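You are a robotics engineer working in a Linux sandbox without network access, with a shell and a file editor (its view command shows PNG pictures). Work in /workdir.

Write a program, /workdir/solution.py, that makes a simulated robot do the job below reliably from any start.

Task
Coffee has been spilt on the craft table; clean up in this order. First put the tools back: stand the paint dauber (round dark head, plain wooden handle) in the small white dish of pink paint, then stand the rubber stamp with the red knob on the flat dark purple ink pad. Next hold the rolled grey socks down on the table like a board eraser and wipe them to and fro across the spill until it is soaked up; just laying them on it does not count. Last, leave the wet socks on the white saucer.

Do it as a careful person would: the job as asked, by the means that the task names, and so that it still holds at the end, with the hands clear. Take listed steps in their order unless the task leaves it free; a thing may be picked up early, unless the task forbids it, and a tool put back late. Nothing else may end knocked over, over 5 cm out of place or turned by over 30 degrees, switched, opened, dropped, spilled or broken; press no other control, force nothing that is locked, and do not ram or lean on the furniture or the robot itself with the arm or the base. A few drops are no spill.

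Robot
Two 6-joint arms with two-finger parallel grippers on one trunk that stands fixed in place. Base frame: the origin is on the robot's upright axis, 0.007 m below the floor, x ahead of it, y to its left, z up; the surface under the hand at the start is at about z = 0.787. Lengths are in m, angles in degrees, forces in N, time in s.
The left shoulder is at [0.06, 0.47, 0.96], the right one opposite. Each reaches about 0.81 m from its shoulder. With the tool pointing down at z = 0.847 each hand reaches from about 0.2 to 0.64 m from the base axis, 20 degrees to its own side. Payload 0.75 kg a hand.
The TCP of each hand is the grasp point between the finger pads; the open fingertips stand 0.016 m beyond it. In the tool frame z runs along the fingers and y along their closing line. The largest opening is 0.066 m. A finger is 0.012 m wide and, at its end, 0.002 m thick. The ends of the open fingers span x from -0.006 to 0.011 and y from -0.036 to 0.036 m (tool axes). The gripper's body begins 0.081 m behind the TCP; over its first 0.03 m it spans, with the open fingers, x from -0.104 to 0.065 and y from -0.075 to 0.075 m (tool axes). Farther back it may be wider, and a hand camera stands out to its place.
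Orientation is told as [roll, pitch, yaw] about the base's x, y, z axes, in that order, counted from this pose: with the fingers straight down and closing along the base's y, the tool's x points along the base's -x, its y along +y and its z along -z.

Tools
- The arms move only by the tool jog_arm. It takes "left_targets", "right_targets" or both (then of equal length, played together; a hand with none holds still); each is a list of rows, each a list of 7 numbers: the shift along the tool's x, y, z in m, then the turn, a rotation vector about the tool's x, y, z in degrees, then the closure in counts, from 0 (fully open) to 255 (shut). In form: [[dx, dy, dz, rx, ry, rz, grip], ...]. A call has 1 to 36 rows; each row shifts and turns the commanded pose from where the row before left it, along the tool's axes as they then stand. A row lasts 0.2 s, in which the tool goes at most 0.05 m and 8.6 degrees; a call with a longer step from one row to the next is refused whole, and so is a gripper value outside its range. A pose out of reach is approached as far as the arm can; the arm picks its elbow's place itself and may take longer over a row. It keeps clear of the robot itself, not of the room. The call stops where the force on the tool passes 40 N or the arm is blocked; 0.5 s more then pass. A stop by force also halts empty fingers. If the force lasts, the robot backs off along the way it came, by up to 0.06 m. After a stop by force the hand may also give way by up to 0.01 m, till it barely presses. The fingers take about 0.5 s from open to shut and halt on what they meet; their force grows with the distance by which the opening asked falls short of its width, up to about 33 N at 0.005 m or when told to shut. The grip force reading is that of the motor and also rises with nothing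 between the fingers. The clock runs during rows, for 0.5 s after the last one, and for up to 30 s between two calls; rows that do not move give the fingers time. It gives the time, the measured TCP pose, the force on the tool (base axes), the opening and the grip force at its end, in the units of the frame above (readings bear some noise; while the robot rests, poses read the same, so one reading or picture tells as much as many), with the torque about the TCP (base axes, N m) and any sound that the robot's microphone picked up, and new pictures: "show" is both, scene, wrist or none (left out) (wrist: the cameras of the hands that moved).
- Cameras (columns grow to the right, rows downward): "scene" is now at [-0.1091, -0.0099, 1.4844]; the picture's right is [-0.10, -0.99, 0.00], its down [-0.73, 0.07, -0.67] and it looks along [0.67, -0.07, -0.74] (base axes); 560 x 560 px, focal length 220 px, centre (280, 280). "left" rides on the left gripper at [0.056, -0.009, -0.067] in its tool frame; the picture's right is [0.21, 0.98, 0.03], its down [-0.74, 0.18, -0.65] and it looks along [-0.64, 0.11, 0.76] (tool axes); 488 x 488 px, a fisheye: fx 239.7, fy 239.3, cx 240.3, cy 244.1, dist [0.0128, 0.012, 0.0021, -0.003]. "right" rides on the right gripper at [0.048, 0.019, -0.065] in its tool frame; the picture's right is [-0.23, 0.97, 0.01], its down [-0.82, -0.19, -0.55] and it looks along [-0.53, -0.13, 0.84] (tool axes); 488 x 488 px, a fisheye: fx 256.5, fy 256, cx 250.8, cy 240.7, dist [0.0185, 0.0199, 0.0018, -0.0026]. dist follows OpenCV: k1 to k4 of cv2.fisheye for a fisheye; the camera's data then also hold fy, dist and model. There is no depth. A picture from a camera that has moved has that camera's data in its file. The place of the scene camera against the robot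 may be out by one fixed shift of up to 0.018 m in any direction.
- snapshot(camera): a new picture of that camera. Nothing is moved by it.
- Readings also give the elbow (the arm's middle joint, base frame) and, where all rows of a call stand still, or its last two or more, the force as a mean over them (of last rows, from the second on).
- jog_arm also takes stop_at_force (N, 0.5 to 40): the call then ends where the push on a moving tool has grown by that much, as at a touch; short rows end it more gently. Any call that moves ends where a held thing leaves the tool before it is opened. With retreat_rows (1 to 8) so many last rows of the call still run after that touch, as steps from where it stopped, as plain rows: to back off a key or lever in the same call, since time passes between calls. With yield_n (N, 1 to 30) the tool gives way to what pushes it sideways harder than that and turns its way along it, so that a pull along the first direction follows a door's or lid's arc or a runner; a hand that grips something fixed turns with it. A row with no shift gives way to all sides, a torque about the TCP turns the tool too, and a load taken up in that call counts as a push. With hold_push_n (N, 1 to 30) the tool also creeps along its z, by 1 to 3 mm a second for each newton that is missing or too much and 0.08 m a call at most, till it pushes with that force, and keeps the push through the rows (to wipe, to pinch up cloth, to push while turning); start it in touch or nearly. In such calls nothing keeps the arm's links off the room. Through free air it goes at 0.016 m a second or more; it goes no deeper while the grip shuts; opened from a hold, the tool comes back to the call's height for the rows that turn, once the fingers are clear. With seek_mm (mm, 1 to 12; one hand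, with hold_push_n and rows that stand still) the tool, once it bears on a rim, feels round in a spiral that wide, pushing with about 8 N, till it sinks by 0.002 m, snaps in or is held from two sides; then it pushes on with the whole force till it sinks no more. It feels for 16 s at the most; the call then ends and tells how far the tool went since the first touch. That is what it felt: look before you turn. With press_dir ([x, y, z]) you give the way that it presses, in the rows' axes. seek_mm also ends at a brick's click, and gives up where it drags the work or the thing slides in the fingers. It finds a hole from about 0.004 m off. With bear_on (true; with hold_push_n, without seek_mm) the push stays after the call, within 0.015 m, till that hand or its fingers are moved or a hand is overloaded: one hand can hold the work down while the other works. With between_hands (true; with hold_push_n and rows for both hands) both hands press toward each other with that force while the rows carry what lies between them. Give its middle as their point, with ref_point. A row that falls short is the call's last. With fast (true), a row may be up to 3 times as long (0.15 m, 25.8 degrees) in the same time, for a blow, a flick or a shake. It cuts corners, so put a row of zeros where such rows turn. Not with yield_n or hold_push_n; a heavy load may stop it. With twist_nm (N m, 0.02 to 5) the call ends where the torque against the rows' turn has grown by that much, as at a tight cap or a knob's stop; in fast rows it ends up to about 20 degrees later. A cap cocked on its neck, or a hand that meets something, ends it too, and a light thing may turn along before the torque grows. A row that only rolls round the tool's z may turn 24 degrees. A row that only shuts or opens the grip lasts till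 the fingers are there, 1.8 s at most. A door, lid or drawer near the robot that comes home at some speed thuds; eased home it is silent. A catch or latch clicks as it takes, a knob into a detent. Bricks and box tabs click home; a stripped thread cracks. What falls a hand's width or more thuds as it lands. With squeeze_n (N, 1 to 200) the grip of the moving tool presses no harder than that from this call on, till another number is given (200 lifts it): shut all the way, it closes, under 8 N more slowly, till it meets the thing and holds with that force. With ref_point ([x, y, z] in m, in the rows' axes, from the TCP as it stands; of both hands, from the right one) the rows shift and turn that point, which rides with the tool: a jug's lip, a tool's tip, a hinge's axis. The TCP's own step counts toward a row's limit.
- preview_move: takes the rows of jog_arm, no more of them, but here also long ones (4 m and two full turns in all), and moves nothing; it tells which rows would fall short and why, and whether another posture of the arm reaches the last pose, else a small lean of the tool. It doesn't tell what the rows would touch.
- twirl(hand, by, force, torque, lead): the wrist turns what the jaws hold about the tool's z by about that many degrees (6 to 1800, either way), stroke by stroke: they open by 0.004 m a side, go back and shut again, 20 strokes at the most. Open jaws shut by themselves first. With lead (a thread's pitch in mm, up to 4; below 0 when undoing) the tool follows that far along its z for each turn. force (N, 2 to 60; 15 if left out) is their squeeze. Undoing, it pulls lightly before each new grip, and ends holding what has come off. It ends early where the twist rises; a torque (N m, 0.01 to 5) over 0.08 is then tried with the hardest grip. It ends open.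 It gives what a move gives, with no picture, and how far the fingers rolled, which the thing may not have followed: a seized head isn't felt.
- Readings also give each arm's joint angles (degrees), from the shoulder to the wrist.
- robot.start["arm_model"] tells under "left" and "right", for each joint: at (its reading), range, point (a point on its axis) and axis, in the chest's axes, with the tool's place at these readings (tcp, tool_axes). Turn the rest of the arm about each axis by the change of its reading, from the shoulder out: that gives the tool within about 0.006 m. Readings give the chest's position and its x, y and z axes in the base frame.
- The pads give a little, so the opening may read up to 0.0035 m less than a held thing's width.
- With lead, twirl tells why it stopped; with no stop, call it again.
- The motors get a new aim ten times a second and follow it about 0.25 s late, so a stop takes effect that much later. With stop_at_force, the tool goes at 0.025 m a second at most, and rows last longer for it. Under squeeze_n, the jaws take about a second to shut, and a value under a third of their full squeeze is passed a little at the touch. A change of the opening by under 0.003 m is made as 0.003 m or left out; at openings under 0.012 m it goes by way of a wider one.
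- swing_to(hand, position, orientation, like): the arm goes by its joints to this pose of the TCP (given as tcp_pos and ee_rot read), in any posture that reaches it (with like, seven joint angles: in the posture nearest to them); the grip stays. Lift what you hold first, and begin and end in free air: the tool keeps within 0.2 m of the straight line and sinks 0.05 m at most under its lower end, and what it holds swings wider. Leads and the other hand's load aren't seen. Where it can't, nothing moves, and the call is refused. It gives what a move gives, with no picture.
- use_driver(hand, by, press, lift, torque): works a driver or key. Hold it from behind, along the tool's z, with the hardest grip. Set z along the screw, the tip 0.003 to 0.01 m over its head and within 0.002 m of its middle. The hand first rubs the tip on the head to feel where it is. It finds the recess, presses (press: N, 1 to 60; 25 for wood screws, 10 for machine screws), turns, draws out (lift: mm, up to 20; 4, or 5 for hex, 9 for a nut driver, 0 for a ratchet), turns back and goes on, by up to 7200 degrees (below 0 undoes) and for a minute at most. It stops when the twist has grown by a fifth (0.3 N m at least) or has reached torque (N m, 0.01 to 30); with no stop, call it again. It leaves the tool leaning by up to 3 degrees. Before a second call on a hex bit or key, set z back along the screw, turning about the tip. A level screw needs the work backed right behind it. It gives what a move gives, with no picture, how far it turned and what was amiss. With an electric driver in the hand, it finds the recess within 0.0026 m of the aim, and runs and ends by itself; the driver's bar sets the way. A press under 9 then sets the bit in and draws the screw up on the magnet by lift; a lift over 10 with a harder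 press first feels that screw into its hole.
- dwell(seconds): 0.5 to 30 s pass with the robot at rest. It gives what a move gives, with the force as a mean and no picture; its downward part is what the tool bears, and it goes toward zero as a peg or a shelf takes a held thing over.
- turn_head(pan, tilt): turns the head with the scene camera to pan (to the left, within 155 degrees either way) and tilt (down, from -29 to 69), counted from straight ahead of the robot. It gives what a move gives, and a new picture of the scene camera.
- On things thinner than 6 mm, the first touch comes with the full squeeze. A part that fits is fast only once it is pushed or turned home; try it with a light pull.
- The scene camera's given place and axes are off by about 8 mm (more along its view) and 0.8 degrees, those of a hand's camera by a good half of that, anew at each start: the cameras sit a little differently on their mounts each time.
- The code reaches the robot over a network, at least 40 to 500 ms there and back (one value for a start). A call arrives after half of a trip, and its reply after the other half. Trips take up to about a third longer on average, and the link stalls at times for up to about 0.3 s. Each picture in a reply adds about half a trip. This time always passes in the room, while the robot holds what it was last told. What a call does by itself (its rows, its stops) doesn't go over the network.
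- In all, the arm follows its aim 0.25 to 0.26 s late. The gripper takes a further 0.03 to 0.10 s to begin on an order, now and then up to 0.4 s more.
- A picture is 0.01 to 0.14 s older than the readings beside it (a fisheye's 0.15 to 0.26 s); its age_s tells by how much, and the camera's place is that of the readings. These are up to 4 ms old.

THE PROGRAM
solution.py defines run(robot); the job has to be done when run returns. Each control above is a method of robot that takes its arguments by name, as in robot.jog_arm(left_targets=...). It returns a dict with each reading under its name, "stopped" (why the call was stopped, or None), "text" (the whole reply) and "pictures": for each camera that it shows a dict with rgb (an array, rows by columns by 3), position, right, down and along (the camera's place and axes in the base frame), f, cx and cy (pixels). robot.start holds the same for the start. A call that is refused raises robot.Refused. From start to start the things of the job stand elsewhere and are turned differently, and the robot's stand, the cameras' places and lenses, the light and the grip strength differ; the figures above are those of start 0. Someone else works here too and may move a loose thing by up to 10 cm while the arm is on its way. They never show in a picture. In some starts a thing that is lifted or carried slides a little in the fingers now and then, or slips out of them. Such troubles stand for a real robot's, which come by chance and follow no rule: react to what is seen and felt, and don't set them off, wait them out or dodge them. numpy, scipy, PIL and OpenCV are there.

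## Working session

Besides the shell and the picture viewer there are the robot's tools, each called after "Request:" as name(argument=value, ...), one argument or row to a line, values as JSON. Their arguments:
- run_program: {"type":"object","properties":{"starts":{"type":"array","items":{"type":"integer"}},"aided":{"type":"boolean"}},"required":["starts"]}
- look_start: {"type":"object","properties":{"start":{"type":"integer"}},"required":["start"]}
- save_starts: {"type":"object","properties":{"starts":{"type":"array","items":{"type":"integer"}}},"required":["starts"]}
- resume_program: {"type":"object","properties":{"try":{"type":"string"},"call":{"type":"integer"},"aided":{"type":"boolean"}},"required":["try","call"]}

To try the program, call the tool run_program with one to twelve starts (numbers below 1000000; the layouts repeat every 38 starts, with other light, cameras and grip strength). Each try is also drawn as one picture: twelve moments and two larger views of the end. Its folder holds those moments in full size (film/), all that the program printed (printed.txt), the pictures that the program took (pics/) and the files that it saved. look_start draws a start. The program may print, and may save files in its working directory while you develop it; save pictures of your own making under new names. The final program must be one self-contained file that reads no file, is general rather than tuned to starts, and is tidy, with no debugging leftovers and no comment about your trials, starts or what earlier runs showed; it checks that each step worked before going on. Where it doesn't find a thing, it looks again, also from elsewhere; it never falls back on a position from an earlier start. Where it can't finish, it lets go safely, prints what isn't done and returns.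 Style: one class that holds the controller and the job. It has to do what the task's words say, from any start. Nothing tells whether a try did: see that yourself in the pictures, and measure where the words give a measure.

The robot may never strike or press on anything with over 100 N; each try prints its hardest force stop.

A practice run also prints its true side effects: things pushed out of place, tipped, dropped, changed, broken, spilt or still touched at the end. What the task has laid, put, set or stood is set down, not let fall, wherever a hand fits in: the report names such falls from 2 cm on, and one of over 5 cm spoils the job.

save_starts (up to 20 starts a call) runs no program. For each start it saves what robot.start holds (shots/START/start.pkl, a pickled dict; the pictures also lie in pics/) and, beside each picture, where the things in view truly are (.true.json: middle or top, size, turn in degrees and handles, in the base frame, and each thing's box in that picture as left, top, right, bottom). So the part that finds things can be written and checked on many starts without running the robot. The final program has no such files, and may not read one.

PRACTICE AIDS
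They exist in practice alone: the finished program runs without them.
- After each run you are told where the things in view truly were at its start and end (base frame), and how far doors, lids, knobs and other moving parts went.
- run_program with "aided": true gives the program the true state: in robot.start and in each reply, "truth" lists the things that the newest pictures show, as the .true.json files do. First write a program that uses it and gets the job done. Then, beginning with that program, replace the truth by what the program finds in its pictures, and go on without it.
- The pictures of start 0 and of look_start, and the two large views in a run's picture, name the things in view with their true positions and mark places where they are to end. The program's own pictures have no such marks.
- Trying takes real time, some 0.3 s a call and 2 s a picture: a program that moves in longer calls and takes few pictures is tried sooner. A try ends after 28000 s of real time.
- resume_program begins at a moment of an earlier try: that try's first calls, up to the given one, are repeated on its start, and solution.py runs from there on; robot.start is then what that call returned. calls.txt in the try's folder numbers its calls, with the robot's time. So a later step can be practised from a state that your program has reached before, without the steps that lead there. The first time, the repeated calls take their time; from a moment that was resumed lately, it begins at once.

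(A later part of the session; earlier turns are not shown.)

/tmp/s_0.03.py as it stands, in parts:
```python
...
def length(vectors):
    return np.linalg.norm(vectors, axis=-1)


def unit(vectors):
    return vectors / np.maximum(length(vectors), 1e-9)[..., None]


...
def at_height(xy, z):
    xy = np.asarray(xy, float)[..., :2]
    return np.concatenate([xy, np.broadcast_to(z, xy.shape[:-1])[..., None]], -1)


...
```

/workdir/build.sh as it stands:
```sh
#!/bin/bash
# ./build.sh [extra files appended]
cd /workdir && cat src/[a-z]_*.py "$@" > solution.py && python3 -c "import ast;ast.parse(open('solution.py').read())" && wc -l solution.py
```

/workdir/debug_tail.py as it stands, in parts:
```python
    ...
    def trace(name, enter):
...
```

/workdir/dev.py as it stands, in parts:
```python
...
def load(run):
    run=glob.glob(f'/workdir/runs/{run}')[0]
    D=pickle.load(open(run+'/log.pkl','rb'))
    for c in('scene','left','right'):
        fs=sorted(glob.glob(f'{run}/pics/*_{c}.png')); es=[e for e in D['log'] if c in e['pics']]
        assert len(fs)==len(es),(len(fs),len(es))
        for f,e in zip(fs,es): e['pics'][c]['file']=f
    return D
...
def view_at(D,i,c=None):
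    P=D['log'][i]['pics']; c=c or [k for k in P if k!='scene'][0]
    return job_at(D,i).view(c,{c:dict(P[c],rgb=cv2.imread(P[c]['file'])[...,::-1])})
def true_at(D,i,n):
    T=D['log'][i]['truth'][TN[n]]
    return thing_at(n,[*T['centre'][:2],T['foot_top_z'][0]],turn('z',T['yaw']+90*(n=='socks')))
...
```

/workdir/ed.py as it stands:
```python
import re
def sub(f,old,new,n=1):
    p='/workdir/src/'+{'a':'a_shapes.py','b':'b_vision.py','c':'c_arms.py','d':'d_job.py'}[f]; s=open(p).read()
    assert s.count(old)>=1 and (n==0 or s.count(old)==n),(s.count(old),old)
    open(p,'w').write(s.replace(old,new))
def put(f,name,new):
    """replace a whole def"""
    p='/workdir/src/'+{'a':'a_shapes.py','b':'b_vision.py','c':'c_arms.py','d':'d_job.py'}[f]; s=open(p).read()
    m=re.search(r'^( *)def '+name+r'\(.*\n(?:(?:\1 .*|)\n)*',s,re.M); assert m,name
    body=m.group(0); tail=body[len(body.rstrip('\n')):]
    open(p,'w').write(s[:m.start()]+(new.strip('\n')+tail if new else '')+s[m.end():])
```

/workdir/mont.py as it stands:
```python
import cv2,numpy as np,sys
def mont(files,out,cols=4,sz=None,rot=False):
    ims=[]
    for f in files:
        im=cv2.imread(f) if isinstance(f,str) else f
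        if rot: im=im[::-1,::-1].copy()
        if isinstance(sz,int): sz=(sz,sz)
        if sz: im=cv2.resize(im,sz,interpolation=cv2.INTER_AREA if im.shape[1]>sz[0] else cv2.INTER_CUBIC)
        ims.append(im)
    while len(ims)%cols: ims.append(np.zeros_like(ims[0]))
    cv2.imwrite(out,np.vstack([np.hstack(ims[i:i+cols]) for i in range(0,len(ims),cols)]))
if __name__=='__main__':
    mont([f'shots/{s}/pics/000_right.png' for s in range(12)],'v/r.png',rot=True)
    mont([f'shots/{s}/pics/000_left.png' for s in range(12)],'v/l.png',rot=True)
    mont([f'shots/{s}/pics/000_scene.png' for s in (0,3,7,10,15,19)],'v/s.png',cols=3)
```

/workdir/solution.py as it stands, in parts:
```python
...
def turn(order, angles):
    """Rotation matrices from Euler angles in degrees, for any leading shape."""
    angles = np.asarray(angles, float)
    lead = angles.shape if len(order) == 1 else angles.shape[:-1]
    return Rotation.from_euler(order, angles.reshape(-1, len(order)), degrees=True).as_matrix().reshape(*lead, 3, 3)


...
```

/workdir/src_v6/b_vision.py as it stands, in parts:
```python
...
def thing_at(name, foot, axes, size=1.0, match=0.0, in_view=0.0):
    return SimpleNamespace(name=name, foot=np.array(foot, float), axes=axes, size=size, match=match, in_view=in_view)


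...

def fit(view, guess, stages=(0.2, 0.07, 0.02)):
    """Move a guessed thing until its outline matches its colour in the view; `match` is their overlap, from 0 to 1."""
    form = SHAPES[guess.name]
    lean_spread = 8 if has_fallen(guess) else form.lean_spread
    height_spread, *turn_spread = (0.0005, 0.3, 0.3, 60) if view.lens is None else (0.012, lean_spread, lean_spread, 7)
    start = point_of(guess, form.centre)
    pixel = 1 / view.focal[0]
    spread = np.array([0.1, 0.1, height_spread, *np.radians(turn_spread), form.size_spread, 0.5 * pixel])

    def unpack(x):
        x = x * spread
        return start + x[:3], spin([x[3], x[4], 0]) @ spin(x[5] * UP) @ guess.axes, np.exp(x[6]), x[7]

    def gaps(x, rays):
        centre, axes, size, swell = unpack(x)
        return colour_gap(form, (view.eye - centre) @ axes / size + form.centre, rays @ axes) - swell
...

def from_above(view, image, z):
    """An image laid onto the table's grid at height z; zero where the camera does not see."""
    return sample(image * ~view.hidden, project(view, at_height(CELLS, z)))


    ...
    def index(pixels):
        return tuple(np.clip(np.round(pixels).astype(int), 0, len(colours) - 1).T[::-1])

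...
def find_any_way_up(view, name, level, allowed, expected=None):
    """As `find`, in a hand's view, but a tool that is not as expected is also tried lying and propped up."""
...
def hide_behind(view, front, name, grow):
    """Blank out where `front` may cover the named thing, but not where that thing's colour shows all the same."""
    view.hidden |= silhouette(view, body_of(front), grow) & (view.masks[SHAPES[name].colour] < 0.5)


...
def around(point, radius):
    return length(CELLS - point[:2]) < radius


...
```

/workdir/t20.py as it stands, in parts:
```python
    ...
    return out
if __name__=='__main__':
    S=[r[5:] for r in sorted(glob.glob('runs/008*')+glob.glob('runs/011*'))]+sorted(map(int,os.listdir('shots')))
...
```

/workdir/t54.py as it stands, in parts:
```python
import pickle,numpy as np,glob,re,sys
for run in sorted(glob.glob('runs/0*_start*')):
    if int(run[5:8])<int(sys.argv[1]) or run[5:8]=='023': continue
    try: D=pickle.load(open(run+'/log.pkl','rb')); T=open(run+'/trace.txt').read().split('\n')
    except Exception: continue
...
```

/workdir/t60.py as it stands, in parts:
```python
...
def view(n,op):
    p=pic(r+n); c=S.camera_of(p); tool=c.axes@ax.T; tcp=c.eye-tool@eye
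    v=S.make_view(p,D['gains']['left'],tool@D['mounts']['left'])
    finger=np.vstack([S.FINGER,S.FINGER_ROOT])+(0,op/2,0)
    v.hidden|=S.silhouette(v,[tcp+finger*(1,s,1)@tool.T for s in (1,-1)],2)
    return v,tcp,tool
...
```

```bash
cd /workdir && cat dev.py | head -80; cat t33.py | head -40
```

```text
import glob,pickle,json,time,sys
from mont import mont
for f in sorted(glob.glob('/workdir/src/[a-z]_*.py')): exec(compile(open(f).read(),f,'exec'))
np.set_printoptions(precision=3,suppress=True,linewidth=200)
TN={'dauber':'paint dauber','stamp':'rubber stamp','socks':'rolled socks','dish':'dish of pink paint','pad':'ink pad','saucer':'saucer'}
def rpose(r,h): return np.array(r[h+'_tcp_pos']),turn('xyz',r[h+'_ee_rot'])@np.diag([-1.,1,-1])
def shot(s):
    d=pickle.load(open(f'/workdir/shots/{s}/start.pkl','rb')); th={}
    for c in['scene','left','right']:
        for t in json.load(open(f'/workdir/shots/{s}/pics/000_{c}.true.json'))['things']:
            if not(t['name']=='rubber stamp' and t['centre'][1]<-.6): th[t['name']]=t
    return d,{k:th[v] for k,v in TN.items()}
def draw(view,things,txt=''):
    im=view.rgb[...,::-1].copy()
    im[view.hidden]=im[view.hidden]*.7+(60,0,0)
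    for t in things:
        if t is None: continue
        F=SHAPES[t.name]
        for parts,col in[([*F.masking]+([F.window] if F.window is not None else []),(255,255,0)),(F.coloured,(0,255,0))]:
            m=silhouette(view,[point_of(t,p*t.size) for p in parts]).astype(np.uint8)
            cv2.drawContours(im,cv2.findContours(m,cv2.RETR_LIST,cv2.CHAIN_APPROX_NONE)[0],-1,col,1)
    if view.lens is not None: im=im[::-1,::-1].copy()
    cv2.putText(im,txt,(3,16),0,.55,(255,255,255),2)
    return im
def lean(t): return np.degrees(np.arccos(np.clip(t.axes[2,2],-1,1)))
class _R: Refused=KeyError
def load(run):
    run=glob.glob(f'/workdir/runs/{run}')[0]
    D=pickle.load(open(run+'/log.pkl','rb'))
    for c in('scene','left','right'):
        fs=sorted(glob.glob(f'{run}/pics/*_{c}.png')); es=[e for e in D['log'] if c in e['pics']]
        assert len(fs)==len(es),(len(fs),len(es))
        for f,e in zip(fs,es): e['pics'][c]['file']=f
    return D
def job_at(D,i):
    r=_R(); r.start=[e['r'] for e in D['log'][:i+1] if 'right_tcp_pos' in e['r']][-1]
    j=TableCleaner(r); j.gains=D['gains']
    for h in SIDES: j.arms[h].mount=D['mounts'][h]
    return j
def view_at(D,i,c=None):
    P=D['log'][i]['pics']; c=c or [k for k in P if k!='scene'][0]
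    return job_at(D,i).view(c,{c:dict(P[c],rgb=cv2.imread(P[c]['file'])[...,::-1])})
def true_at(D,i,n):
    T=D['log'][i]['truth'][TN[n]]
    return thing_at(n,[*T['centre'][:2],T['foot_top_z'][0]],turn('z',T['yaw']+90*(n=='socks')))
def map_pic(m,strokes=()):
    _,wet,spill,clutter,free,things=m
    im=np.zeros((*wet.shape,3),np.uint8); im[free]=(120,170,200); im[spill]=(150,200,150); im[clutter]=(90,90,90); im[wet]=(20,40,160)
    for t in things.values():
        for p in body_of(t): im[footprint(p)&~ndimage.binary_erosion(footprint(p))]=(255,255,0)
    im=cv2.resize(im,None,fx=6,fy=6,interpolation=cv2.INTER_NEAREST)
    for s in strokes: cv2.polylines(im,[((s[:,:2]-ZONE_LOW)/CELL*6+3)[:,::-1].astype(np.int32)],False,(255,0,255),1)
    return im[::-1,::-1][:,int(.25/CELL*6):int(.95/CELL*6)].copy()
def crop(D,i,p,r=70,c='scene'):
    v=view_at(D,i,c); x,y=project(v,np.array(p,float)).astype(int)
    return cv2.resize(v.rgb[max(y-r,0):y+r,max(x-r,0):x+r,::-1],(560,560),interpolation=cv2.INTER_CUBIC)
from dev import *
for run in sys.argv[1:]:
    L=load(run)['log']; print(run)
    for n in ('dish','pad','saucer'):
        N=TN[n]
        for i in range(1,len(L)):
            a,b=L[i-1]['truth'].get(N),L[i]['truth'].get(N)
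            if a and b and (length(np.subtract(a['centre'],b['centre']))>.0025 or abs(wrap(a['yaw']-b['yaw']))>3): print('  ',n,i,(np.subtract(b['centre'],a['centre'])*1000).round(),wrap(b['yaw']-a['yaw']))
```

```bash
cd /workdir && nproc && cat > t61.py <<'E'
from dev import *
import re,copy
from multiprocessing import Pool
src=open('src/b_vision.py').read(); fsrc=src[src.index('def fit('):src.index('def from_above')]
cases=[]
for run in sorted(glob.glob('runs/0*_start*')):
    if int(run[5:8])<15: continue
    try: T=open(run+'/trace.txt').read().split('\n')
    except Exception: continue
    for k,l in enumerate(T):
        m=re.search(r'#(\d+) sight = <(pad|dish) \[(.*?)\].*yaw (\S+)',l)
        h=re.search(r'held <(\w+) \[(.*?)\].*err \[(.*?)\]',T[k-1]) if m else None
        if h: cases.append((run[5:],int(m[1]),m[2],h[1],np.fromstring(h[2],sep=' '),np.fromstring(h[3],sep=' ')/1000))
def one(c):
    run,i,home,name,foot,err=c
    D=load(run); v=view_at(D,i); hide_behind(v,thing_at(name,foot,np.eye(3)),home,5)
    t=true_at(D,i,home); ref=t.foot+err
    ahead=unit(at_height(v.axes[:,2],0)); out=[]
    for p in (0.1,0.02):
        exec(fsrc.replace('[0.1, 0.1, height',f'[{p}, {p}, height'),globals())
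        row=[]
        for off in (-.008,0,.008):
            e=thing_at(home,ref+off*ahead,t.axes)
            f=find_any_way_up(v,home,ref[2],around(e.foot,.1),e)
            row.append(((f.foot-ref)@ahead*1000,length((f.foot-ref)[:2])*1000) if f else (99,99))
        out.append(row)
    return np.array(out)
if __name__=='__main__':
    with Pool(4) as P: R=np.array(P.map(one,cases))
    for home in('pad','dish'):
        r=R[[c[2]==home for c in cases]]; print(home,len(r))
        for k in range(2): print(' mean along',r[:,k,:,0].mean(0),'rms',np.sqrt((r[:,k,:,1]**2).mean(0)),'max',r[:,k,:,1].max(0))
    for c,r in zip(cases,R):
        if r[...,1].max()>11: print(c[:3],r[0,:,0].round(),r[1,:,0].round())
E
time OMP_NUM_THREADS=1 python t61.py
```

```text
2
pad 59
 mean along [3.693 3.691 3.755] rms [5.527 5.562 5.645] max [15.626 16.514 16.514]
 mean along [3.693 3.691 3.755] rms [5.527 5.562 5.645] max [15.626 16.514 16.514]
dish 63
 mean along [-2.28  -2.254 -2.286] rms [4.904 4.949 4.843] max [11.673 11.673 11.673]
 mean along [-2.28  -2.254 -2.286] rms [4.904 4.949 4.843] max [11.673 11.673 11.673]
('015_start0', 53, 'dish') [-11. -11. -11.] [-11. -11. -11.]
('017_start0', 42, 'dish') [-10.  -9.  -9.] [-10.  -9.  -9.]
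('018_start115', 28, 'pad') [16. 17. 17.] [16. 17. 17.]
('018_start121', 14, 'dish') [-10. -11. -10.] [-10. -11. -10.]
real	0m52.281s
user	1m40.435s
sys	0m2.801s
```

```bash
cd /workdir && sed -i "s/height'),globals())/height'),sys.modules['dev'].__dict__)/; s/for p in (0.1,0.02)/for p in (0.03,0.015)/" t61.py && time OMP_NUM_THREADS=1 python t61.py
```

```text
pad 59
 mean along [2.823 3.114 3.232] rms [5.153 5.045 5.133] max [8.587 8.587 8.679]
 mean along [2.843 2.992 3.168] rms [5.138 5.01  5.123] max [8.575 8.575 8.703]
dish 63
 mean along [-2.307 -2.317 -2.289] rms [4.895 4.912 4.865] max [11.922 11.922 11.922]
 mean along [-2.294 -2.313 -2.218] rms [4.905 4.864 4.842] max [11.774 11.774 11.774]
('015_start0', 53, 'dish') [-11. -11. -11.] [-11. -11. -11.]
('017_start0', 42, 'dish') [-9. -9. -9.] [-10.  -9.  -9.]
('018_start121', 14, 'dish') [-11. -11. -11.] [-11. -11. -10.]
real	0m55.680s
user	1m46.742s
sys	0m3.099s
```

```bash
cd /workdir && cp -r src src_v7 && python - <<'E'
from ed import sub
sub('b','''    height_spread, *turn_spread = (0.0005, 0.3, 0.3, 60) if view.lens is None else (0.012, lean_spread, lean_spread, 7)
''','''    place_spread = (0.1, 0.1, 0.0005) if view.lens is None else (0.03, 0.03, 0.012)
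    turn_spread = (0.3, 0.3, 60) if view.lens is None else (lean_spread, lean_spread, 7)
''')
sub('b','np.array([0.1, 0.1, height_spread, *np.radians','np.array([*place_spread, *np.radians')
E
./build.sh && cat >> t60.py <<'E'
v,tcp,tool=view('041_left',.025); S.hide_behind(v,S.thing_at('stamp',[.491,.273,.838],np.eye(3)),'pad',5)
for dy in (-.01,-.005,0,.005,.01):
    e=S.thing_at('pad',[.493,.262+dy,.777],S.turn('z',95)); print('find',dy,S.find_any_way_up(v,'pad',.777,S.around(e.foot,.1),e).foot)
E
python t60.py solution_028.py | grep find;  python t60.py solution.py | grep find
```

```text
1500 solution.py
find -0.01 [0.492 0.25  0.778]
find -0.005 [0.492 0.248 0.778]
find 0 [0.492 0.249 0.778]
find 0.005 [0.492 0.248 0.778]
find 0.01 [0.491 0.258 0.778]
find -0.01 [0.491 0.253 0.778]
find -0.005 [0.491 0.253 0.778]
find 0 [0.49  0.259 0.778]
find 0.005 [0.491 0.253 0.778]
find 0.01 [0.49  0.259 0.778]
```

Request:
run_program(
  starts=[1000,1001,1002,1003,1004,1005,1006,1007,1008,1009,1010,1011],
)

```text
start 1000: the program ran to its end; ended at 219 s after 86 calls; force stops 0; side effects: none; picture: runs/030_start1000/film.png
truly, at the start (base frame, m): paint dauber middle [0.533, -0.118, 0.823], turned 65.0 degrees; dish of pink paint middle [0.503, -0.017, 0.793], turned -27.0 degrees; rubber stamp middle [0.444, -0.288, 0.817], turned 178.0 degrees; ink pad middle [0.456, 0.093, 0.788], turned -93.0 degrees; rolled socks middle [0.454, -0.46, 0.806], turned 11.0 degrees; saucer middle [0.326, 0.141, 0.791], turned -104.0 degrees; ticket in a laminating pouch middle [0.559, 0.133, 0.781], turned 179.0 degrees; badge blank with its print middle [0.547, 0.349, 0.783], turned 169.0 degrees; badge blank with its print middle [0.625, 0.287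, 0.783], turned 118.0 degrees; label maker z key middle [0.54, -0.352, 0.819], slid to -0.0 (shut 0.0, open 0.003); label maker clear button middle [0.519, -0.387, 0.819], slid to -0.0 (shut 0.0, open 0.003); label maker x key middle [0.542, -0.37, 0.819], slid to -0.0 (shut 0.0, open 0.003); label maker c key middle [0.544, -0.387, 0.819], slid to -0.0 (shut 0.0, open 0.003); label maker v key middle [0.545, -0.405, 0.819], slid to -0.0 (shut 0.0, open 0.003); label maker f key middle [0.565, -0.395, 0.819], slid to -0.0 (shut 0.0, open 0.003)
truly, at the end (base frame, m): paint dauber middle [0.502, -0.015, 0.828], turned 75.0 degrees; dish of pink paint middle [0.503, -0.017, 0.793], turned -27.0 degrees; rubber stamp middle [0.462, 0.097, 0.832], turned 151.0 degrees; ink pad middle [0.456, 0.093, 0.788], turned -93.0 degrees; rolled socks middle [0.327, 0.148, 0.816], turned 159.0 degrees; saucer middle [0.326, 0.141, 0.791], turned -104.0 degrees; plywood door sign middle [0.378, 0.565, 0.787], turned -91.0 degrees; label maker print button middle [0.527, -0.466, 0.819], slid to -0.0 (shut 0.0, open 0.003); label maker clear button middle [0.519, -0.387, 0.819], slid to -0.0 (shut 0.0, open 0.003); label maker n key middle [0.549, -0.441, 0.819], slid to -0.0 (shut 0.0, open 0.003); label maker m key middle [0.55, -0.459, 0.819], slid to -0.0 (shut 0.0, open 0.003); label maker b key middle [0.547, -0.423, 0.819], slid to -0.0 (shut 0.0, open 0.003); label maker v key middle [0.545, -0.405, 0.819], slid to -0.0 (shut 0.0, open 0.003); label maker c key middle [0.544, -0.387, 0.819], slid to -0.0 (shut 0.0, open 0.003); label maker x key middle [0.542, -0.37, 0.819], slid to -0.0 (shut 0.0, open 0.003); label maker z key middle [0.54, -0.352, 0.819], slid to -0.0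 (shut 0.0, open 0.003)
truly, parts that move: label maker z key slides from 0 (shut) to 3 (open) mm: -0 at the start, -0 to -0 on the way, -0 at the end; label maker clear button slides from 0 (shut) to 3 (open) mm: -0 at the start, -0 to -0 on the way, -0 at the end; label maker x key slides from 0 (shut) to 3 (open) mm: -0 at the start, -0 to -0 on the way, -0 at the end; label maker c key slides from 0 (shut) to 3 (open) mm: -0 at the start, -0 to -0 on the way, -0 at the end; label maker v key slides from 0 (shut) to 3 (open) mm: -0 at the start, -0 to -0 on the way, -0 at the end; label maker f key slides from 0 (shut) to 3 (open) mm: -0 at the start, -0 to -0 on the way, -0 at the end; label maker n key slides from 0 (shut) to 3 (open) mm: -0 at the start, -0 to -0 on the way, -0 at the end; label maker m key slides from 0 (shut) to 3 (open) mm: -0 at the start, -0 to -0 on the way, -0 at the end
Done.

start 1001: the program ran to its end; ended at 229 s after 91 calls; force stops 0; side effects: none; picture: runs/030_start1001/film.png
truly, at the start (base frame, m): paint dauber middle [0.523, -0.243, 0.815], turned 87.0 degrees; dish of pink paint middle [0.546, -0.053, 0.784], turned 161.0 degrees; rubber stamp middle [0.511, -0.165, 0.808], turned -76.0 degrees; ink pad middle [0.486, 0.095, 0.781], turned 89.0 degrees; rolled socks middle [0.338, -0.366, 0.797], turned -13.0 degrees; saucer middle [0.346, 0.062, 0.783], turned -107.0 degrees; ticket in a laminating pouch middle [0.542, 0.106, 0.773], turned 172.0 degrees; label maker clear button middle [0.55, -0.384, 0.811], slid to -0.0 (shut 0.0, open 0.003); label maker print button middle [0.508, -0.451, 0.811], slid to -0.0 (shut 0.0, open 0.003); label maker v key middle [0.559, -0.414, 0.811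], slid to -0.0 (shut 0.0, open 0.003); label maker b key middle [0.55, -0.429, 0.811], slid to -0.0 (shut 0.0, open 0.003); label maker c key middle [0.569, -0.399, 0.811], slid to -0.0 (shut 0.0, open 0.003); label maker n key middle [0.54, -0.445, 0.811], slid to -0.0 (shut 0.0, open 0.003); label maker x key middle [0.578, -0.384, 0.811], slid to -0.0 (shut 0.0, open 0.003); label maker m key middle [0.531, -0.46, 0.811], slid to -0.0 (shut 0.0, open 0.003); label maker z key middle [0.588, -0.368, 0.811], slid to -0.0 (shut 0.0, open 0.003)
truly, at the end (base frame, m): paint dauber middle [0.546, -0.053, 0.82], turned 69.0 degrees; dish of pink paint middle [0.546, -0.053, 0.784], turned 161.0 degrees; rubber stamp middle [0.488, 0.099, 0.824], turned -102.0 degrees; ink pad middle [0.486, 0.095, 0.781], turned 89.0 degrees; rolled socks middle [0.347, 0.062, 0.804], turned -32.0 degrees; saucer middle [0.347, 0.062, 0.783], turned -107.0 degrees; plywood door sign middle [0.396, 0.555, 0.778], turned -91.0 degrees; label maker print button middle [0.508, -0.451, 0.811], slid to -0.0 (shut 0.0, open 0.003); label maker m key middle [0.531, -0.46, 0.811], slid to -0.0 (shut 0.0, open 0.003); label maker l key middle [0.534, -0.494, 0.811], slid to -0.0 (shut 0.0, open 0.003); label maker n key middle [0.54, -0.445, 0.811], slid to -0.0 (shut 0.0, open 0.003); label maker k key middle [0.544, -0.479, 0.811], slid to -0.0 (shut 0.0, open 0.003); label maker p key middle [0.547, -0.513, 0.811], slid to -0.0 (shut 0.0, open 0.003); label maker b key middle [0.55, -0.429, 0.811], slid to -0.0 (shut 0.0, open 0.003); label maker j key middle [0.553, -0.463, 0.811], slid to -0.0 (shut 0.0, open 0.003); label maker o key middle [0.557, -0.497, 0.811], slid to -0.0 (shut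 0.0, open 0.003)
truly, parts that move: label maker clear button slides from 0 (shut) to 3 (open) mm: -0 at the start, -0 to -0 on the way, -0 at the end; label maker print button slides from 0 (shut) to 3 (open) mm: -0 at the start, -0 to -0 on the way, -0 at the end; label maker v key slides from 0 (shut) to 3 (open) mm: -0 at the start, -0 to -0 on the way, -0 at the end; label maker b key slides from 0 (shut) to 3 (open) mm: -0 at the start, -0 to -0 on the way, -0 at the end; label maker c key slides from 0 (shut) to 3 (open) mm: -0 at the start, -0 to -0 on the way, -0 at the end; label maker n key slides from 0 (shut) to 3 (open) mm: -0 at the start, -0 to -0 on the way, -0 at the end; label maker x key slides from 0 (shut) to 3 (open) mm: -0 at the start, -0 to -0 on the way, -0 at the end; label maker m key slides from 0 (shut) to 3 (open) mm: -0 at the start, -0 to -0 on the way, -0 at the end
Done.

start 1002: the program ran to its end; ended at 229 s after 92 calls; force stops 0; side effects: none; picture: runs/030_start1002/film.png
truly, at the start (base frame, m): paint dauber middle [0.442, -0.3, 0.821], turned 131.0 degrees; dish of pink paint middle [0.484, -0.028, 0.791], turned -52.0 degrees; rubber stamp middle [0.54, -0.149, 0.815], turned 166.0 degrees; ink pad middle [0.422, 0.082, 0.786], turned 85.0 degrees; rolled socks middle [0.241, -0.3, 0.804], turned -108.0 degrees; saucer middle [0.291, 0.144, 0.789], turned -5.0 degrees; label maker q key middle [0.452, -0.419, 0.817], slid to -0.0 (shut 0.0, open 0.003); label maker power switch middle [0.493, -0.395, 0.821], slid to 0.0 (shut 0.0, open 0.014); label maker a key middle [0.44, -0.439, 0.817], slid to -0.0 (shut 0.0, open 0.003); label maker w key middle [0.463, -0.433, 0.817],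 slid to -0.0 (shut 0.0, open 0.003); label maker z key middle [0.429, -0.459, 0.817], slid to -0.0 (shut 0.0, open 0.003); label maker s key middle [0.451, -0.453, 0.817], slid to -0.0 (shut 0.0, open 0.003); label maker e key middle [0.473, -0.448, 0.817], slid to -0.0 (shut 0.0, open 0.003); label maker x key middle [0.44, -0.473, 0.817], slid to -0.0 (shut 0.0, open 0.003); label maker d key middle [0.462, -0.467, 0.817], slid to -0.0 (shut 0.0, open 0.003); label maker r key middle [0.484, -0.462, 0.817], slid to -0.0 (shut 0.0, open 0.003)
truly, at the end (base frame, m): paint dauber middle [0.485, -0.031, 0.826], turned 140.0 degrees; dish of pink paint middle [0.484, -0.028, 0.791], turned -52.0 degrees; rubber stamp middle [0.43, 0.086, 0.83], turned -155.0 degrees; ink pad middle [0.423, 0.083, 0.786], turned 85.0 degrees; rolled socks middle [0.294, 0.147, 0.813], turned 156.0 degrees; saucer middle [0.292, 0.142, 0.789], turned -4.0 degrees; label maker z key middle [0.429, -0.459, 0.817], slid to -0.0 (shut 0.0, open 0.003); label maker clear button middle [0.43, -0.499, 0.817], slid to -0.0 (shut 0.0, open 0.003); label maker x key middle [0.44, -0.473, 0.817], slid to -0.0 (shut 0.0, open 0.003); label maker a key middle [0.44, -0.439, 0.817], slid to -0.0 (shut 0.0, open 0.003); label maker s key middle [0.451, -0.453, 0.817], slid to -0.0 (shut 0.0, open 0.003); label maker c key middle [0.451, -0.487, 0.817], slid to -0.0 (shut 0.0, open 0.003); label maker q key middle [0.452, -0.419, 0.817], slid to -0.0 (shut 0.0, open 0.003); label maker d key middle [0.462, -0.467, 0.817], slid to -0.0 (shut 0.0, open 0.003); label maker w key middle [0.463, -0.433, 0.817], slid to -0.0 (shut 0.0, open 0.003); label maker v key middle [0.462, -0.502, 0.817], slid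 to -0.0 (shut 0.0, open 0.003)
truly, parts that move: label maker q key slides from 0 (shut) to 3 (open) mm: -0 at the start, -0 to -0 on the way, -0 at the end; label maker power switch slides from 0 (shut) to 14 (open) mm: 0 at the start, 0 to 0 on the way, 0 at the end; label maker a key slides from 0 (shut) to 3 (open) mm: -0 at the start, -0 to -0 on the way, -0 at the end; label maker w key slides from 0 (shut) to 3 (open) mm: -0 at the start, -0 to -0 on the way, -0 at the end; label maker z key slides from 0 (shut) to 3 (open) mm: -0 at the start, -0 to -0 on the way, -0 at the end; label maker s key slides from 0 (shut) to 3 (open) mm: -0 at the start, -0 to -0 on the way, -0 at the end; label maker e key slides from 0 (shut) to 3 (open) mm: -0 at the start, -0 to -0 on the way, -0 at the end; label maker x key slides from 0 (shut) to 3 (open) mm: -0 at the start, -0 to -0 on the way, -0 at the end
Done.

start 1003: the program ran to its end; ended at 277 s after 126 calls; force stops 0; side effects: none; picture: runs/030_start1003/film.png
truly, at the start (base frame, m): paint dauber middle [0.53, -0.076, 0.814], turned -141.0 degrees; dish of pink paint middle [0.571, 0.007, 0.783], turned 0.0 degrees; rubber stamp middle [0.516, -0.264, 0.807], turned -71.0 degrees; ink pad middle [0.384, 0.075, 0.779], turned -133.0 degrees; rolled socks middle [0.432, -0.295, 0.796], turned -121.0 degrees; saucer middle [0.317, 0.262, 0.78], turned 85.0 degrees; label maker a key middle [0.535, -0.353, 0.81], slid to -0.0 (shut 0.0, open 0.003); label maker z key middle [0.523, -0.372, 0.81], slid to -0.0 (shut 0.0, open 0.003); label maker q key middle [0.548, -0.334, 0.81], slid to -0.0 (shut 0.0, open 0.003); label maker s key middle [0.546, -0.368, 0.81], slid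 to -0.0 (shut 0.0, open 0.003); label maker x key middle [0.534, -0.387, 0.81], slid to -0.0 (shut 0.0, open 0.003); label maker w key middle [0.558, -0.349, 0.81], slid to -0.0 (shut 0.0, open 0.003); label maker clear button middle [0.522, -0.413, 0.81], slid to -0.0 (shut 0.0, open 0.003); label maker power switch middle [0.59, -0.312, 0.813], slid to 0.0 (shut 0.0, open 0.014); label maker d key middle [0.556, -0.383, 0.81], slid to -0.0 (shut 0.0, open 0.003); label maker e key middle [0.568, -0.363, 0.81], slid to -0.0 (shut 0.0, open 0.003)
truly, at the end (base frame, m): paint dauber middle [0.563, 0.006, 0.819], turned -167.0 degrees; dish of pink paint middle [0.571, 0.006, 0.783], turned 1.0 degrees; rubber stamp middle [0.384, 0.08, 0.822], turned -67.0 degrees; ink pad middle [0.384, 0.075, 0.779], turned -133.0 degrees; rolled socks middle [0.312, 0.264, 0.808], turned 10.0 degrees; saucer middle [0.317, 0.262, 0.78], turned 85.0 degrees; plywood door sign middle [0.351, 0.587, 0.777], turned -86.0 degrees; label maker clear button middle [0.522, -0.413, 0.81], slid to -0.0 (shut 0.0, open 0.003); label maker c key middle [0.544, -0.402, 0.81], slid to -0.0 (shut 0.0, open 0.003); label maker v key middle [0.554, -0.417, 0.81], slid to -0.0 (shut 0.0, open 0.003); label maker print button middle [0.568, -0.479, 0.81], slid to -0.0 (shut 0.0, open 0.003); label maker b key middle [0.564, -0.432, 0.81], slid to -0.0 (shut 0.0, open 0.003); coaster with a transfer middle [0.514, 0.56, 0.773], turned -83.0 degrees; label maker n key middle [0.575, -0.446, 0.81], slid to -0.0 (shut 0.0, open 0.003); label maker f key middle [0.566, -0.397, 0.81], slid to -0.0 (shut 0.0, open 0.003); label maker g key middle [0.577, -0.412, 0.81], slid to -0.0 (shut 0.0, open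 0.003)
truly, parts that move: label maker a key slides from 0 (shut) to 3 (open) mm: -0 at the start, -0 to -0 on the way, -0 at the end; label maker z key slides from 0 (shut) to 3 (open) mm: -0 at the start, -0 to -0 on the way, -0 at the end; label maker q key slides from 0 (shut) to 3 (open) mm: -0 at the start, -0 to -0 on the way, -0 at the end; label maker s key slides from 0 (shut) to 3 (open) mm: -0 at the start, -0 to -0 on the way, -0 at the end; label maker x key slides from 0 (shut) to 3 (open) mm: -0 at the start, -0 to -0 on the way, -0 at the end; label maker w key slides from 0 (shut) to 3 (open) mm: -0 at the start, -0 to -0 on the way, -0 at the end; label maker clear button slides from 0 (shut) to 3 (open) mm: -0 at the start, -0 to -0 on the way, -0 at the end; label maker power switch slides from 0 (shut) to 14 (open) mm: 0 at the start, 0 to 0 on the way, 0 at the end
Done.

start 1004: the program ran to its end; ended at 278 s after 133 calls; force stops 0; side effects: none; picture: runs/030_start1004/film.png
truly, at the start (base frame, m): paint dauber middle [0.533, -0.032, 0.822], turned 84.0 degrees; dish of pink paint middle [0.482, 0.092, 0.792], turned -149.0 degrees; rubber stamp middle [0.563, -0.181, 0.816], turned 59.0 degrees; ink pad middle [0.472, 0.209, 0.788], turned 90.0 degrees; rolled socks middle [0.47, -0.2, 0.805], turned 157.0 degrees; saucer middle [0.34, 0.193, 0.79], turned 107.0 degrees; ticket in a laminating pouch middle [0.558, 0.237, 0.78], turned -177.0 degrees; label maker clear button middle [0.571, -0.295, 0.819], slid to -0.0 (shut 0.0, open 0.003); label maker print button middle [0.525, -0.361, 0.819], slid to -0.0 (shut 0.0, open 0.003); label maker c key middle [0.589, -0.312, 0.819], slid to -0.0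 (shut 0.0, open 0.003); label maker x key middle [0.6, -0.297, 0.819], slid to -0.0 (shut 0.0, open 0.003); label maker v key middle [0.579, -0.326, 0.819], slid to -0.0 (shut 0.0, open 0.003); label maker z key middle [0.61, -0.282, 0.819], slid to -0.0 (shut 0.0, open 0.003); label maker b key middle [0.568, -0.341, 0.819], slid to -0.0 (shut 0.0, open 0.003); label maker d key middle [0.612, -0.316, 0.819], slid to -0.0 (shut 0.0, open 0.003); label maker f key middle [0.601, -0.331, 0.819], slid to -0.0 (shut 0.0, open 0.003)
truly, at the end (base frame, m): paint dauber middle [0.481, 0.097, 0.828], turned 44.0 degrees; dish of pink paint middle [0.482, 0.092, 0.792], turned -149.0 degrees; rubber stamp middle [0.476, 0.213, 0.831], turned 146.0 degrees; ink pad middle [0.473, 0.209, 0.788], turned 91.0 degrees; rolled socks middle [0.34, 0.196, 0.817], turned -132.0 degrees; saucer middle [0.34, 0.193, 0.79], turned 107.0 degrees; plywood door sign middle [0.352, 0.657, 0.786], turned -87.0 degrees; label maker print button middle [0.525, -0.361, 0.819], slid to -0.0 (shut 0.0, open 0.003); label maker l key middle [0.549, -0.404, 0.819], slid to -0.0 (shut 0.0, open 0.003); badge blank with its print middle [0.524, 0.42, 0.782], turned 157.0 degrees; label maker p key middle [0.561, -0.424, 0.819], slid to -0.0 (shut 0.0, open 0.003); label maker m key middle [0.548, -0.37, 0.819], slid to -0.0 (shut 0.0, open 0.003); label maker k key middle [0.56, -0.39, 0.819], slid to -0.0 (shut 0.0, open 0.003); label maker o key middle [0.571, -0.409, 0.819], slid to -0.0 (shut 0.0, open 0.003); label maker n key middle [0.558, -0.356, 0.819], slid to -0.0 (shut 0.0, open 0.003); label maker j key middle [0.57, -0.375, 0.819], slid to -0.0 (shut 0.0, open 0.003)
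truly, parts that move: label maker clear button slides from 0 (shut) to 3 (open) mm: -0 at the start, -0 to -0 on the way, -0 at the end; label maker print button slides from 0 (shut) to 3 (open) mm: -0 at the start, -0 to -0 on the way, -0 at the end; label maker c key slides from 0 (shut) to 3 (open) mm: -0 at the start, -0 to -0 on the way, -0 at the end; label maker x key slides from 0 (shut) to 3 (open) mm: -0 at the start, -0 to -0 on the way, -0 at the end; label maker v key slides from 0 (shut) to 3 (open) mm: -0 at the start, -0 to -0 on the way, -0 at the end; label maker z key slides from 0 (shut) to 3 (open) mm: -0 at the start, -0 to -0 on the way, -0 at the end; label maker b key slides from 0 (shut) to 3 (open) mm: -0 at the start, -0 to -0 on the way, -0 at the end; label maker d key slides from 0 (shut) to 3 (open) mm: -0 at the start, -0 to -0 on the way, -0 at the end
Done.

start 1005: the program ran to its end; ended at 366 s after 158 calls; force stops 0; side effects: none; picture: runs/030_start1005/film.png
truly, at the start (base frame, m): paint dauber middle [0.537, -0.086, 0.829], turned -164.0 degrees; dish of pink paint middle [0.594, 0.065, 0.799], turned -45.0 degrees; rubber stamp middle [0.549, -0.154, 0.822], turned -38.0 degrees; ink pad middle [0.466, 0.22, 0.794], turned 97.0 degrees; rolled socks middle [0.344, -0.3, 0.811], turned -103.0 degrees; saucer middle [0.341, 0.178, 0.796], turned 172.0 degrees; ticket in a laminating pouch middle [0.566, 0.251, 0.787], turned -175.0 degrees; label maker z key middle [0.528, -0.276, 0.825], slid to -0.0 (shut 0.0, open 0.003); label maker a key middle [0.542, -0.258, 0.825], slid to -0.0 (shut 0.0, open 0.003); label maker q key middle [0.556, -0.24, 0.825], slid to -0.0 (shut 0.0,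 open 0.003); label maker x key middle [0.537, -0.292, 0.825], slid to -0.0 (shut 0.0, open 0.003); label maker s key middle [0.551, -0.274, 0.825], slid to -0.0 (shut 0.0, open 0.003); label maker clear button middle [0.523, -0.317, 0.825], slid to -0.0 (shut 0.0, open 0.003); label maker w key middle [0.565, -0.256, 0.825], slid to -0.0 (shut 0.0, open 0.003); label maker c key middle [0.545, -0.308, 0.825], slid to -0.0 (shut 0.0, open 0.003); label maker d key middle [0.559, -0.29, 0.825], slid to -0.0 (shut 0.0, open 0.003)
truly, at the end (base frame, m): paint dauber middle [0.598, 0.07, 0.834], turned -142.0 degrees; dish of pink paint middle [0.594, 0.065, 0.799], turned -45.0 degrees; rubber stamp middle [0.474, 0.225, 0.837], turned 61.0 degrees; ink pad middle [0.467, 0.22, 0.794], turned 97.0 degrees; rolled socks middle [0.338, 0.182, 0.821], turned 51.0 degrees; saucer middle [0.342, 0.179, 0.796], turned 173.0 degrees; plywood door sign middle [0.343, 0.662, 0.792], turned -85.0 degrees; badge blank with its print middle [0.534, 0.447, 0.789], turned 143.0 degrees; label maker print button middle [0.562, -0.387, 0.825], slid to -0.0 (shut 0.0, open 0.003); label maker n key middle [0.571, -0.355, 0.825], slid to -0.0 (shut 0.0, open 0.003); label maker m key middle [0.58, -0.371, 0.825], slid to -0.0 (shut 0.0, open 0.003); coaster with a transfer middle [0.506, 0.637, 0.788], turned -82.0 degrees; badge blank with its print middle [0.56, 0.369, 0.789], turned 169.0 degrees; label maker j key middle [0.594, -0.353, 0.825], slid to -0.0 (shut 0.0, open 0.003); label maker k key middle [0.603, -0.369, 0.825], slid to -0.0 (shut 0.0, open 0.003); label maker l key middle [0.612, -0.384, 0.825], slid to -0.0 (shut 0.0, open 0.003)
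truly, parts that move: label maker z key slides from 0 (shut) to 3 (open) mm: -0 at the start, -0 to -0 on the way, -0 at the end; label maker a key slides from 0 (shut) to 3 (open) mm: -0 at the start, -0 to -0 on the way, -0 at the end; label maker q key slides from 0 (shut) to 3 (open) mm: -0 at the start, -0 to -0 on the way, -0 at the end; label maker x key slides from 0 (shut) to 3 (open) mm: -0 at the start, -0 to -0 on the way, -0 at the end; label maker s key slides from 0 (shut) to 3 (open) mm: -0 at the start, -0 to -0 on the way, -0 at the end; label maker clear button slides from 0 (shut) to 3 (open) mm: -0 at the start, -0 to -0 on the way, -0 at the end; label maker w key slides from 0 (shut) to 3 (open) mm: -0 at the start, -0 to -0 on the way, -0 at the end; label maker c key slides from 0 (shut) to 3 (open) mm: -0 at the start, -0 to -0 on the way, -0 at the end
Done.

start 1006: the program ran to its end; ended at 273 s after 133 calls; force stops 0; side effects: none; picture: runs/030_start1006/film.png
truly, at the start (base frame, m): paint dauber middle [0.45, -0.212, 0.817], turned 35.0 degrees; dish of pink paint middle [0.49, 0.026, 0.787], turned -26.0 degrees; rubber stamp middle [0.511, -0.098, 0.81], turned 75.0 degrees; ink pad middle [0.456, 0.157, 0.782], turned 91.0 degrees; rolled socks middle [0.482, -0.43, 0.799], turned 175.0 degrees; saucer middle [0.322, 0.173, 0.784], turned 89.0 degrees; ticket in a laminating pouch middle [0.544, 0.179, 0.775], turned -176.0 degrees; label maker clear button middle [0.571, -0.32, 0.813], slid to -0.0 (shut 0.0, open 0.003); label maker c key middle [0.595, -0.327, 0.813], slid to -0.0 (shut 0.0, open 0.003); badge blank with its print middle [0.525, 0.326, 0.777], turned 168.0 degrees;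 label maker v key middle [0.592, -0.345, 0.813], slid to -0.0 (shut 0.0, open 0.003); label maker b key middle [0.589, -0.362, 0.813], slid to -0.0 (shut 0.0, open 0.003); label maker print button middle [0.559, -0.399, 0.813], slid to -0.0 (shut 0.0, open 0.003); label maker n key middle [0.586, -0.38, 0.813], slid to -0.0 (shut 0.0, open 0.003); label maker m key middle [0.584, -0.398, 0.813], slid to -0.0 (shut 0.0, open 0.003); label maker h key middle [0.608, -0.374, 0.813], slid to -0.0 (shut 0.0, open 0.003)
truly, at the end (base frame, m): paint dauber middle [0.488, 0.028, 0.822], turned 19.0 degrees; dish of pink paint middle [0.49, 0.026, 0.787], turned -26.0 degrees; rubber stamp middle [0.459, 0.156, 0.826], turned 119.0 degrees; ink pad middle [0.456, 0.157, 0.782], turned 91.0 degrees; rolled socks middle [0.327, 0.177, 0.809], turned -142.0 degrees; saucer middle [0.322, 0.173, 0.784], turned 89.0 degrees; plywood door sign middle [0.33, 0.596, 0.78], turned -86.0 degrees; badge blank with its print middle [0.477, 0.461, 0.777], turned -179.0 degrees; coaster with a transfer middle [0.493, 0.566, 0.776], turned -83.0 degrees; label maker print button middle [0.559, -0.399, 0.813], slid to -0.0 (shut 0.0, open 0.003); label maker m key middle [0.584, -0.398, 0.813], slid to -0.0 (shut 0.0, open 0.003); label maker n key middle [0.586, -0.38, 0.813], slid to -0.0 (shut 0.0, open 0.003); label maker l key middle [0.6, -0.428, 0.813], slid to -0.0 (shut 0.0, open 0.003); badge blank with its print middle [0.566, 0.42, 0.777], turned 96.0 degrees; badge blank with its print middle [0.525, 0.326, 0.777], turned 168.0 degrees; label maker k key middle [0.603, -0.41, 0.813], slid to -0.0 (shut 0.0, open 0.003)
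truly, parts that move: label maker clear button slides from 0 (shut) to 3 (open) mm: -0 at the start, -0 to -0 on the way, -0 at the end; label maker c key slides from 0 (shut) to 3 (open) mm: -0 at the start, -0 to -0 on the way, -0 at the end; label maker v key slides from 0 (shut) to 3 (open) mm: -0 at the start, -0 to -0 on the way, -0 at the end; label maker b key slides from 0 (shut) to 3 (open) mm: -0 at the start, -0 to -0 on the way, -0 at the end; label maker print button slides from 0 (shut) to 3 (open) mm: -0 at the start, -0 to -0 on the way, -0 at the end; label maker n key slides from 0 (shut) to 3 (open) mm: -0 at the start, -0 to -0 on the way, -0 at the end; label maker m key slides from 0 (shut) to 3 (open) mm: -0 at the start, -0 to -0 on the way, -0 at the end; label maker h key slides from 0 (shut) to 3 (open) mm: -0 at the start, -0 to -0 on the way, -0 at the end
Done.

start 1007: the program ran to its end; ended at 275 s after 115 calls; force stops 0; side effects: none; picture: runs/030_start1007/film.png
truly, at the start (base frame, m): paint dauber middle [0.55, -0.087, 0.823], turned -121.0 degrees; dish of pink paint middle [0.578, 0.026, 0.793], turned -141.0 degrees; rubber stamp middle [0.538, -0.264, 0.817], turned 19.0 degrees; ink pad middle [0.473, 0.24, 0.789], turned -89.0 degrees; rolled socks middle [0.498, -0.213, 0.806], turned -63.0 degrees; saucer middle [0.379, 0.085, 0.79], turned 100.0 degrees; ticket in a laminating pouch middle [0.57, 0.199, 0.781], turned -173.0 degrees; label maker z key middle [0.569, -0.344, 0.82], slid to -0.0 (shut 0.0, open 0.003); label maker a key middle [0.587, -0.33, 0.82], slid to -0.0 (shut 0.0, open 0.003); label maker clear button middle [0.556, -0.383, 0.82], slid to -0.0 (shut 0.0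, open 0.003); label maker x key middle [0.574, -0.361, 0.82], slid to -0.0 (shut 0.0, open 0.003); label maker q key middle [0.605, -0.315, 0.82], slid to -0.0 (shut 0.0, open 0.003); label maker s key middle [0.592, -0.347, 0.82], slid to -0.0 (shut 0.0, open 0.003); badge blank with its print middle [0.588, 0.333, 0.783], turned 145.0 degrees; label maker c key middle [0.579, -0.379, 0.82], slid to -0.0 (shut 0.0, open 0.003); label maker w key middle [0.61, -0.332, 0.82], slid to -0.0 (shut 0.0, open 0.003)
truly, at the end (base frame, m): paint dauber middle [0.573, 0.026, 0.829], turned -70.0 degrees; dish of pink paint middle [0.578, 0.026, 0.793], turned -141.0 degrees; rubber stamp middle [0.48, 0.246, 0.832], turned -171.0 degrees; ink pad middle [0.474, 0.24, 0.789], turned -89.0 degrees; rolled socks middle [0.382, 0.093, 0.816], turned -27.0 degrees; saucer middle [0.378, 0.085, 0.79], turned 99.0 degrees; plywood door sign middle [0.334, 0.604, 0.787], turned -83.0 degrees; coaster with a transfer middle [0.498, 0.583, 0.783], turned -80.0 degrees; label maker clear button middle [0.556, -0.383, 0.82], slid to -0.0 (shut 0.0, open 0.003); label maker print button middle [0.578, -0.459, 0.82], slid to -0.0 (shut 0.0, open 0.003); label maker v key middle [0.585, -0.396, 0.82], slid to -0.0 (shut 0.0, open 0.003); label maker b key middle [0.59, -0.413, 0.82], slid to -0.0 (shut 0.0, open 0.003); label maker c key middle [0.579, -0.379, 0.82], slid to -0.0 (shut 0.0, open 0.003); badge blank with its print middle [0.566, 0.49, 0.783], turned -164.0 degrees; label maker f key middle [0.602, -0.381, 0.82], slid to -0.0 (shut 0.0, open 0.003); label maker h key middle [0.612, -0.416, 0.82], slid to -0.0 (shut 0.0, open 0.003)
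truly, parts that move: label maker z key slides from 0 (shut) to 3 (open) mm: -0 at the start, -0 to -0 on the way, -0 at the end; label maker a key slides from 0 (shut) to 3 (open) mm: -0 at the start, -0 to -0 on the way, -0 at the end; label maker clear button slides from 0 (shut) to 3 (open) mm: -0 at the start, -0 to -0 on the way, -0 at the end; label maker x key slides from 0 (shut) to 3 (open) mm: -0 at the start, -0 to -0 on the way, -0 at the end; label maker q key slides from 0 (shut) to 3 (open) mm: -0 at the start, -0 to -0 on the way, -0 at the end; label maker s key slides from 0 (shut) to 3 (open) mm: -0 at the start, -0 to -0 on the way, -0 at the end; label maker c key slides from 0 (shut) to 3 (open) mm: -0 at the start, -0 to -0 on the way, -0 at the end; label maker w key slides from 0 (shut) to 3 (open) mm: -0 at the start, -0 to -0 on the way, -0 at the end
Done.

start 1008: the program ran to its end; ended at 305 s after 149 calls; force stops 0; side effects: none; picture: runs/030_start1008/film.png
truly, at the start (base frame, m): paint dauber middle [0.471, -0.104, 0.822], turned 66.0 degrees; dish of pink paint middle [0.47, 0.102, 0.792], turned -177.0 degrees; rubber stamp middle [0.554, -0.111, 0.815], turned 116.0 degrees; ink pad middle [0.491, 0.236, 0.787], turned 83.0 degrees; rolled socks middle [0.383, -0.18, 0.804], turned 46.0 degrees; saucer middle [0.349, 0.22, 0.789], turned 88.0 degrees; label maker q key middle [0.576, -0.304, 0.818], slid to -0.0 (shut 0.0, open 0.003); label maker power switch middle [0.606, -0.268, 0.821], slid to 0.0 (shut 0.0, open 0.014); label maker z key middle [0.569, -0.349, 0.818], slid to -0.0 (shut 0.0, open 0.003); ticket in a laminating pouch middle [0.581, 0.264, 0.78], turned -174.0 degrees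; label maker middle [0.69, -0.346, 0.797], turned -32.0 degrees
truly, at the end (base frame, m): paint dauber middle [0.473, 0.108, 0.827], turned 126.0 degrees; dish of pink paint middle [0.478, 0.108, 0.792], turned -171.0 degrees; rubber stamp middle [0.497, 0.235, 0.831], turned 154.0 degrees; ink pad middle [0.491, 0.235, 0.787], turned 83.0 degrees; rolled socks middle [0.351, 0.222, 0.816], turned -132.0 degrees; saucer middle [0.349, 0.22, 0.789], turned 88.0 degrees; plywood door sign middle [0.352, 0.673, 0.785], turned -84.0 degrees; badge blank with its print middle [0.545, 0.43, 0.782], turned 111.0 degrees; label maker clear button middle [0.584, -0.387, 0.818], slid to -0.0 (shut 0.0, open 0.003); yarn ball middle [0.594, -0.536, 0.814], turned 41.0 degrees; badge blank with its print middle [0.566, 0.554, 0.782], turned 177.0 degrees; coaster with a transfer middle [0.516, 0.65, 0.781], turned -81.0 degrees; label maker c key middle [0.599, -0.369, 0.818], slid to -0.0 (shut 0.0, open 0.003); label maker v key middle [0.614, -0.378, 0.818], slid to -0.0 (shut 0.0, open 0.003); label maker f key middle [0.618, -0.356, 0.818], slid to -0.0 (shut 0.0, open 0.003); label maker b key middle [0.629, -0.388, 0.818], slid to -0.0 (shut 0.0, open 0.003)
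truly, parts that move: label maker q key slides from 0 (shut) to 3 (open) mm: -0 at the start, -0 to -0 on the way, -0 at the end; label maker power switch slides from 0 (shut) to 14 (open) mm: 0 at the start, 0 to 0 on the way, 0 at the end; label maker z key slides from 0 (shut) to 3 (open) mm: -0 at the start, -0 to -0 on the way, -0 at the end; label maker w key slides from 0 (shut) to 3 (open) mm: -0 at the start, -0 to -0 on the way, -0 at the end; label maker a key slides from 0 (shut) to 3 (open) mm: -0 at the start, -0 to -0 on the way, -0 at the end; label maker s key slides from 0 (shut) to 3 (open) mm: -0 at the start, -0 to -0 on the way, -0 at the end; label maker e key slides from 0 (shut) to 3 (open) mm: -0 at the start, -0 to -0 on the way, -0 at the end; label maker d key slides from 0 (shut) to 3 (open) mm: -0 at the start, -0 to -0 on the way, -0 at the end
Done.

start 1009: the program ran to its end; ended at 312 s after 134 calls; force stops 0; side effects: none; picture: runs/030_start1009/film.png
truly, at the start (base frame, m): paint dauber middle [0.606, -0.1, 0.825], turned 14.0 degrees; dish of pink paint middle [0.566, 0.064, 0.795], turned 33.0 degrees; rubber stamp middle [0.503, -0.089, 0.819], turned -87.0 degrees; ink pad middle [0.484, 0.15, 0.791], turned 82.0 degrees; rolled socks middle [0.442, -0.446, 0.808], turned -155.0 degrees; saucer middle [0.334, 0.189, 0.793], turned 104.0 degrees; label maker z key middle [0.561, -0.279, 0.822], slid to -0.0 (shut 0.0, open 0.003); label maker clear button middle [0.551, -0.319, 0.822], slid to -0.0 (shut 0.0, open 0.003); label maker a key middle [0.577, -0.263, 0.822], slid to -0.0 (shut 0.0, open 0.003); label maker x key middle [0.568, -0.296, 0.822], slid to -0.0 (shut 0.0, open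 0.003); label maker s key middle [0.584, -0.279, 0.822], slid to -0.0 (shut 0.0, open 0.003); label maker q key middle [0.594, -0.247, 0.822], slid to -0.0 (shut 0.0, open 0.003); label maker c key middle [0.575, -0.312, 0.822], slid to -0.0 (shut 0.0, open 0.003); label maker w key middle [0.6, -0.263, 0.822], slid to -0.0 (shut 0.0, open 0.003); label maker d key middle [0.591, -0.296, 0.822], slid to -0.0 (shut 0.0, open 0.003); label maker v key middle [0.582, -0.329, 0.822], slid to -0.0 (shut 0.0, open 0.003)
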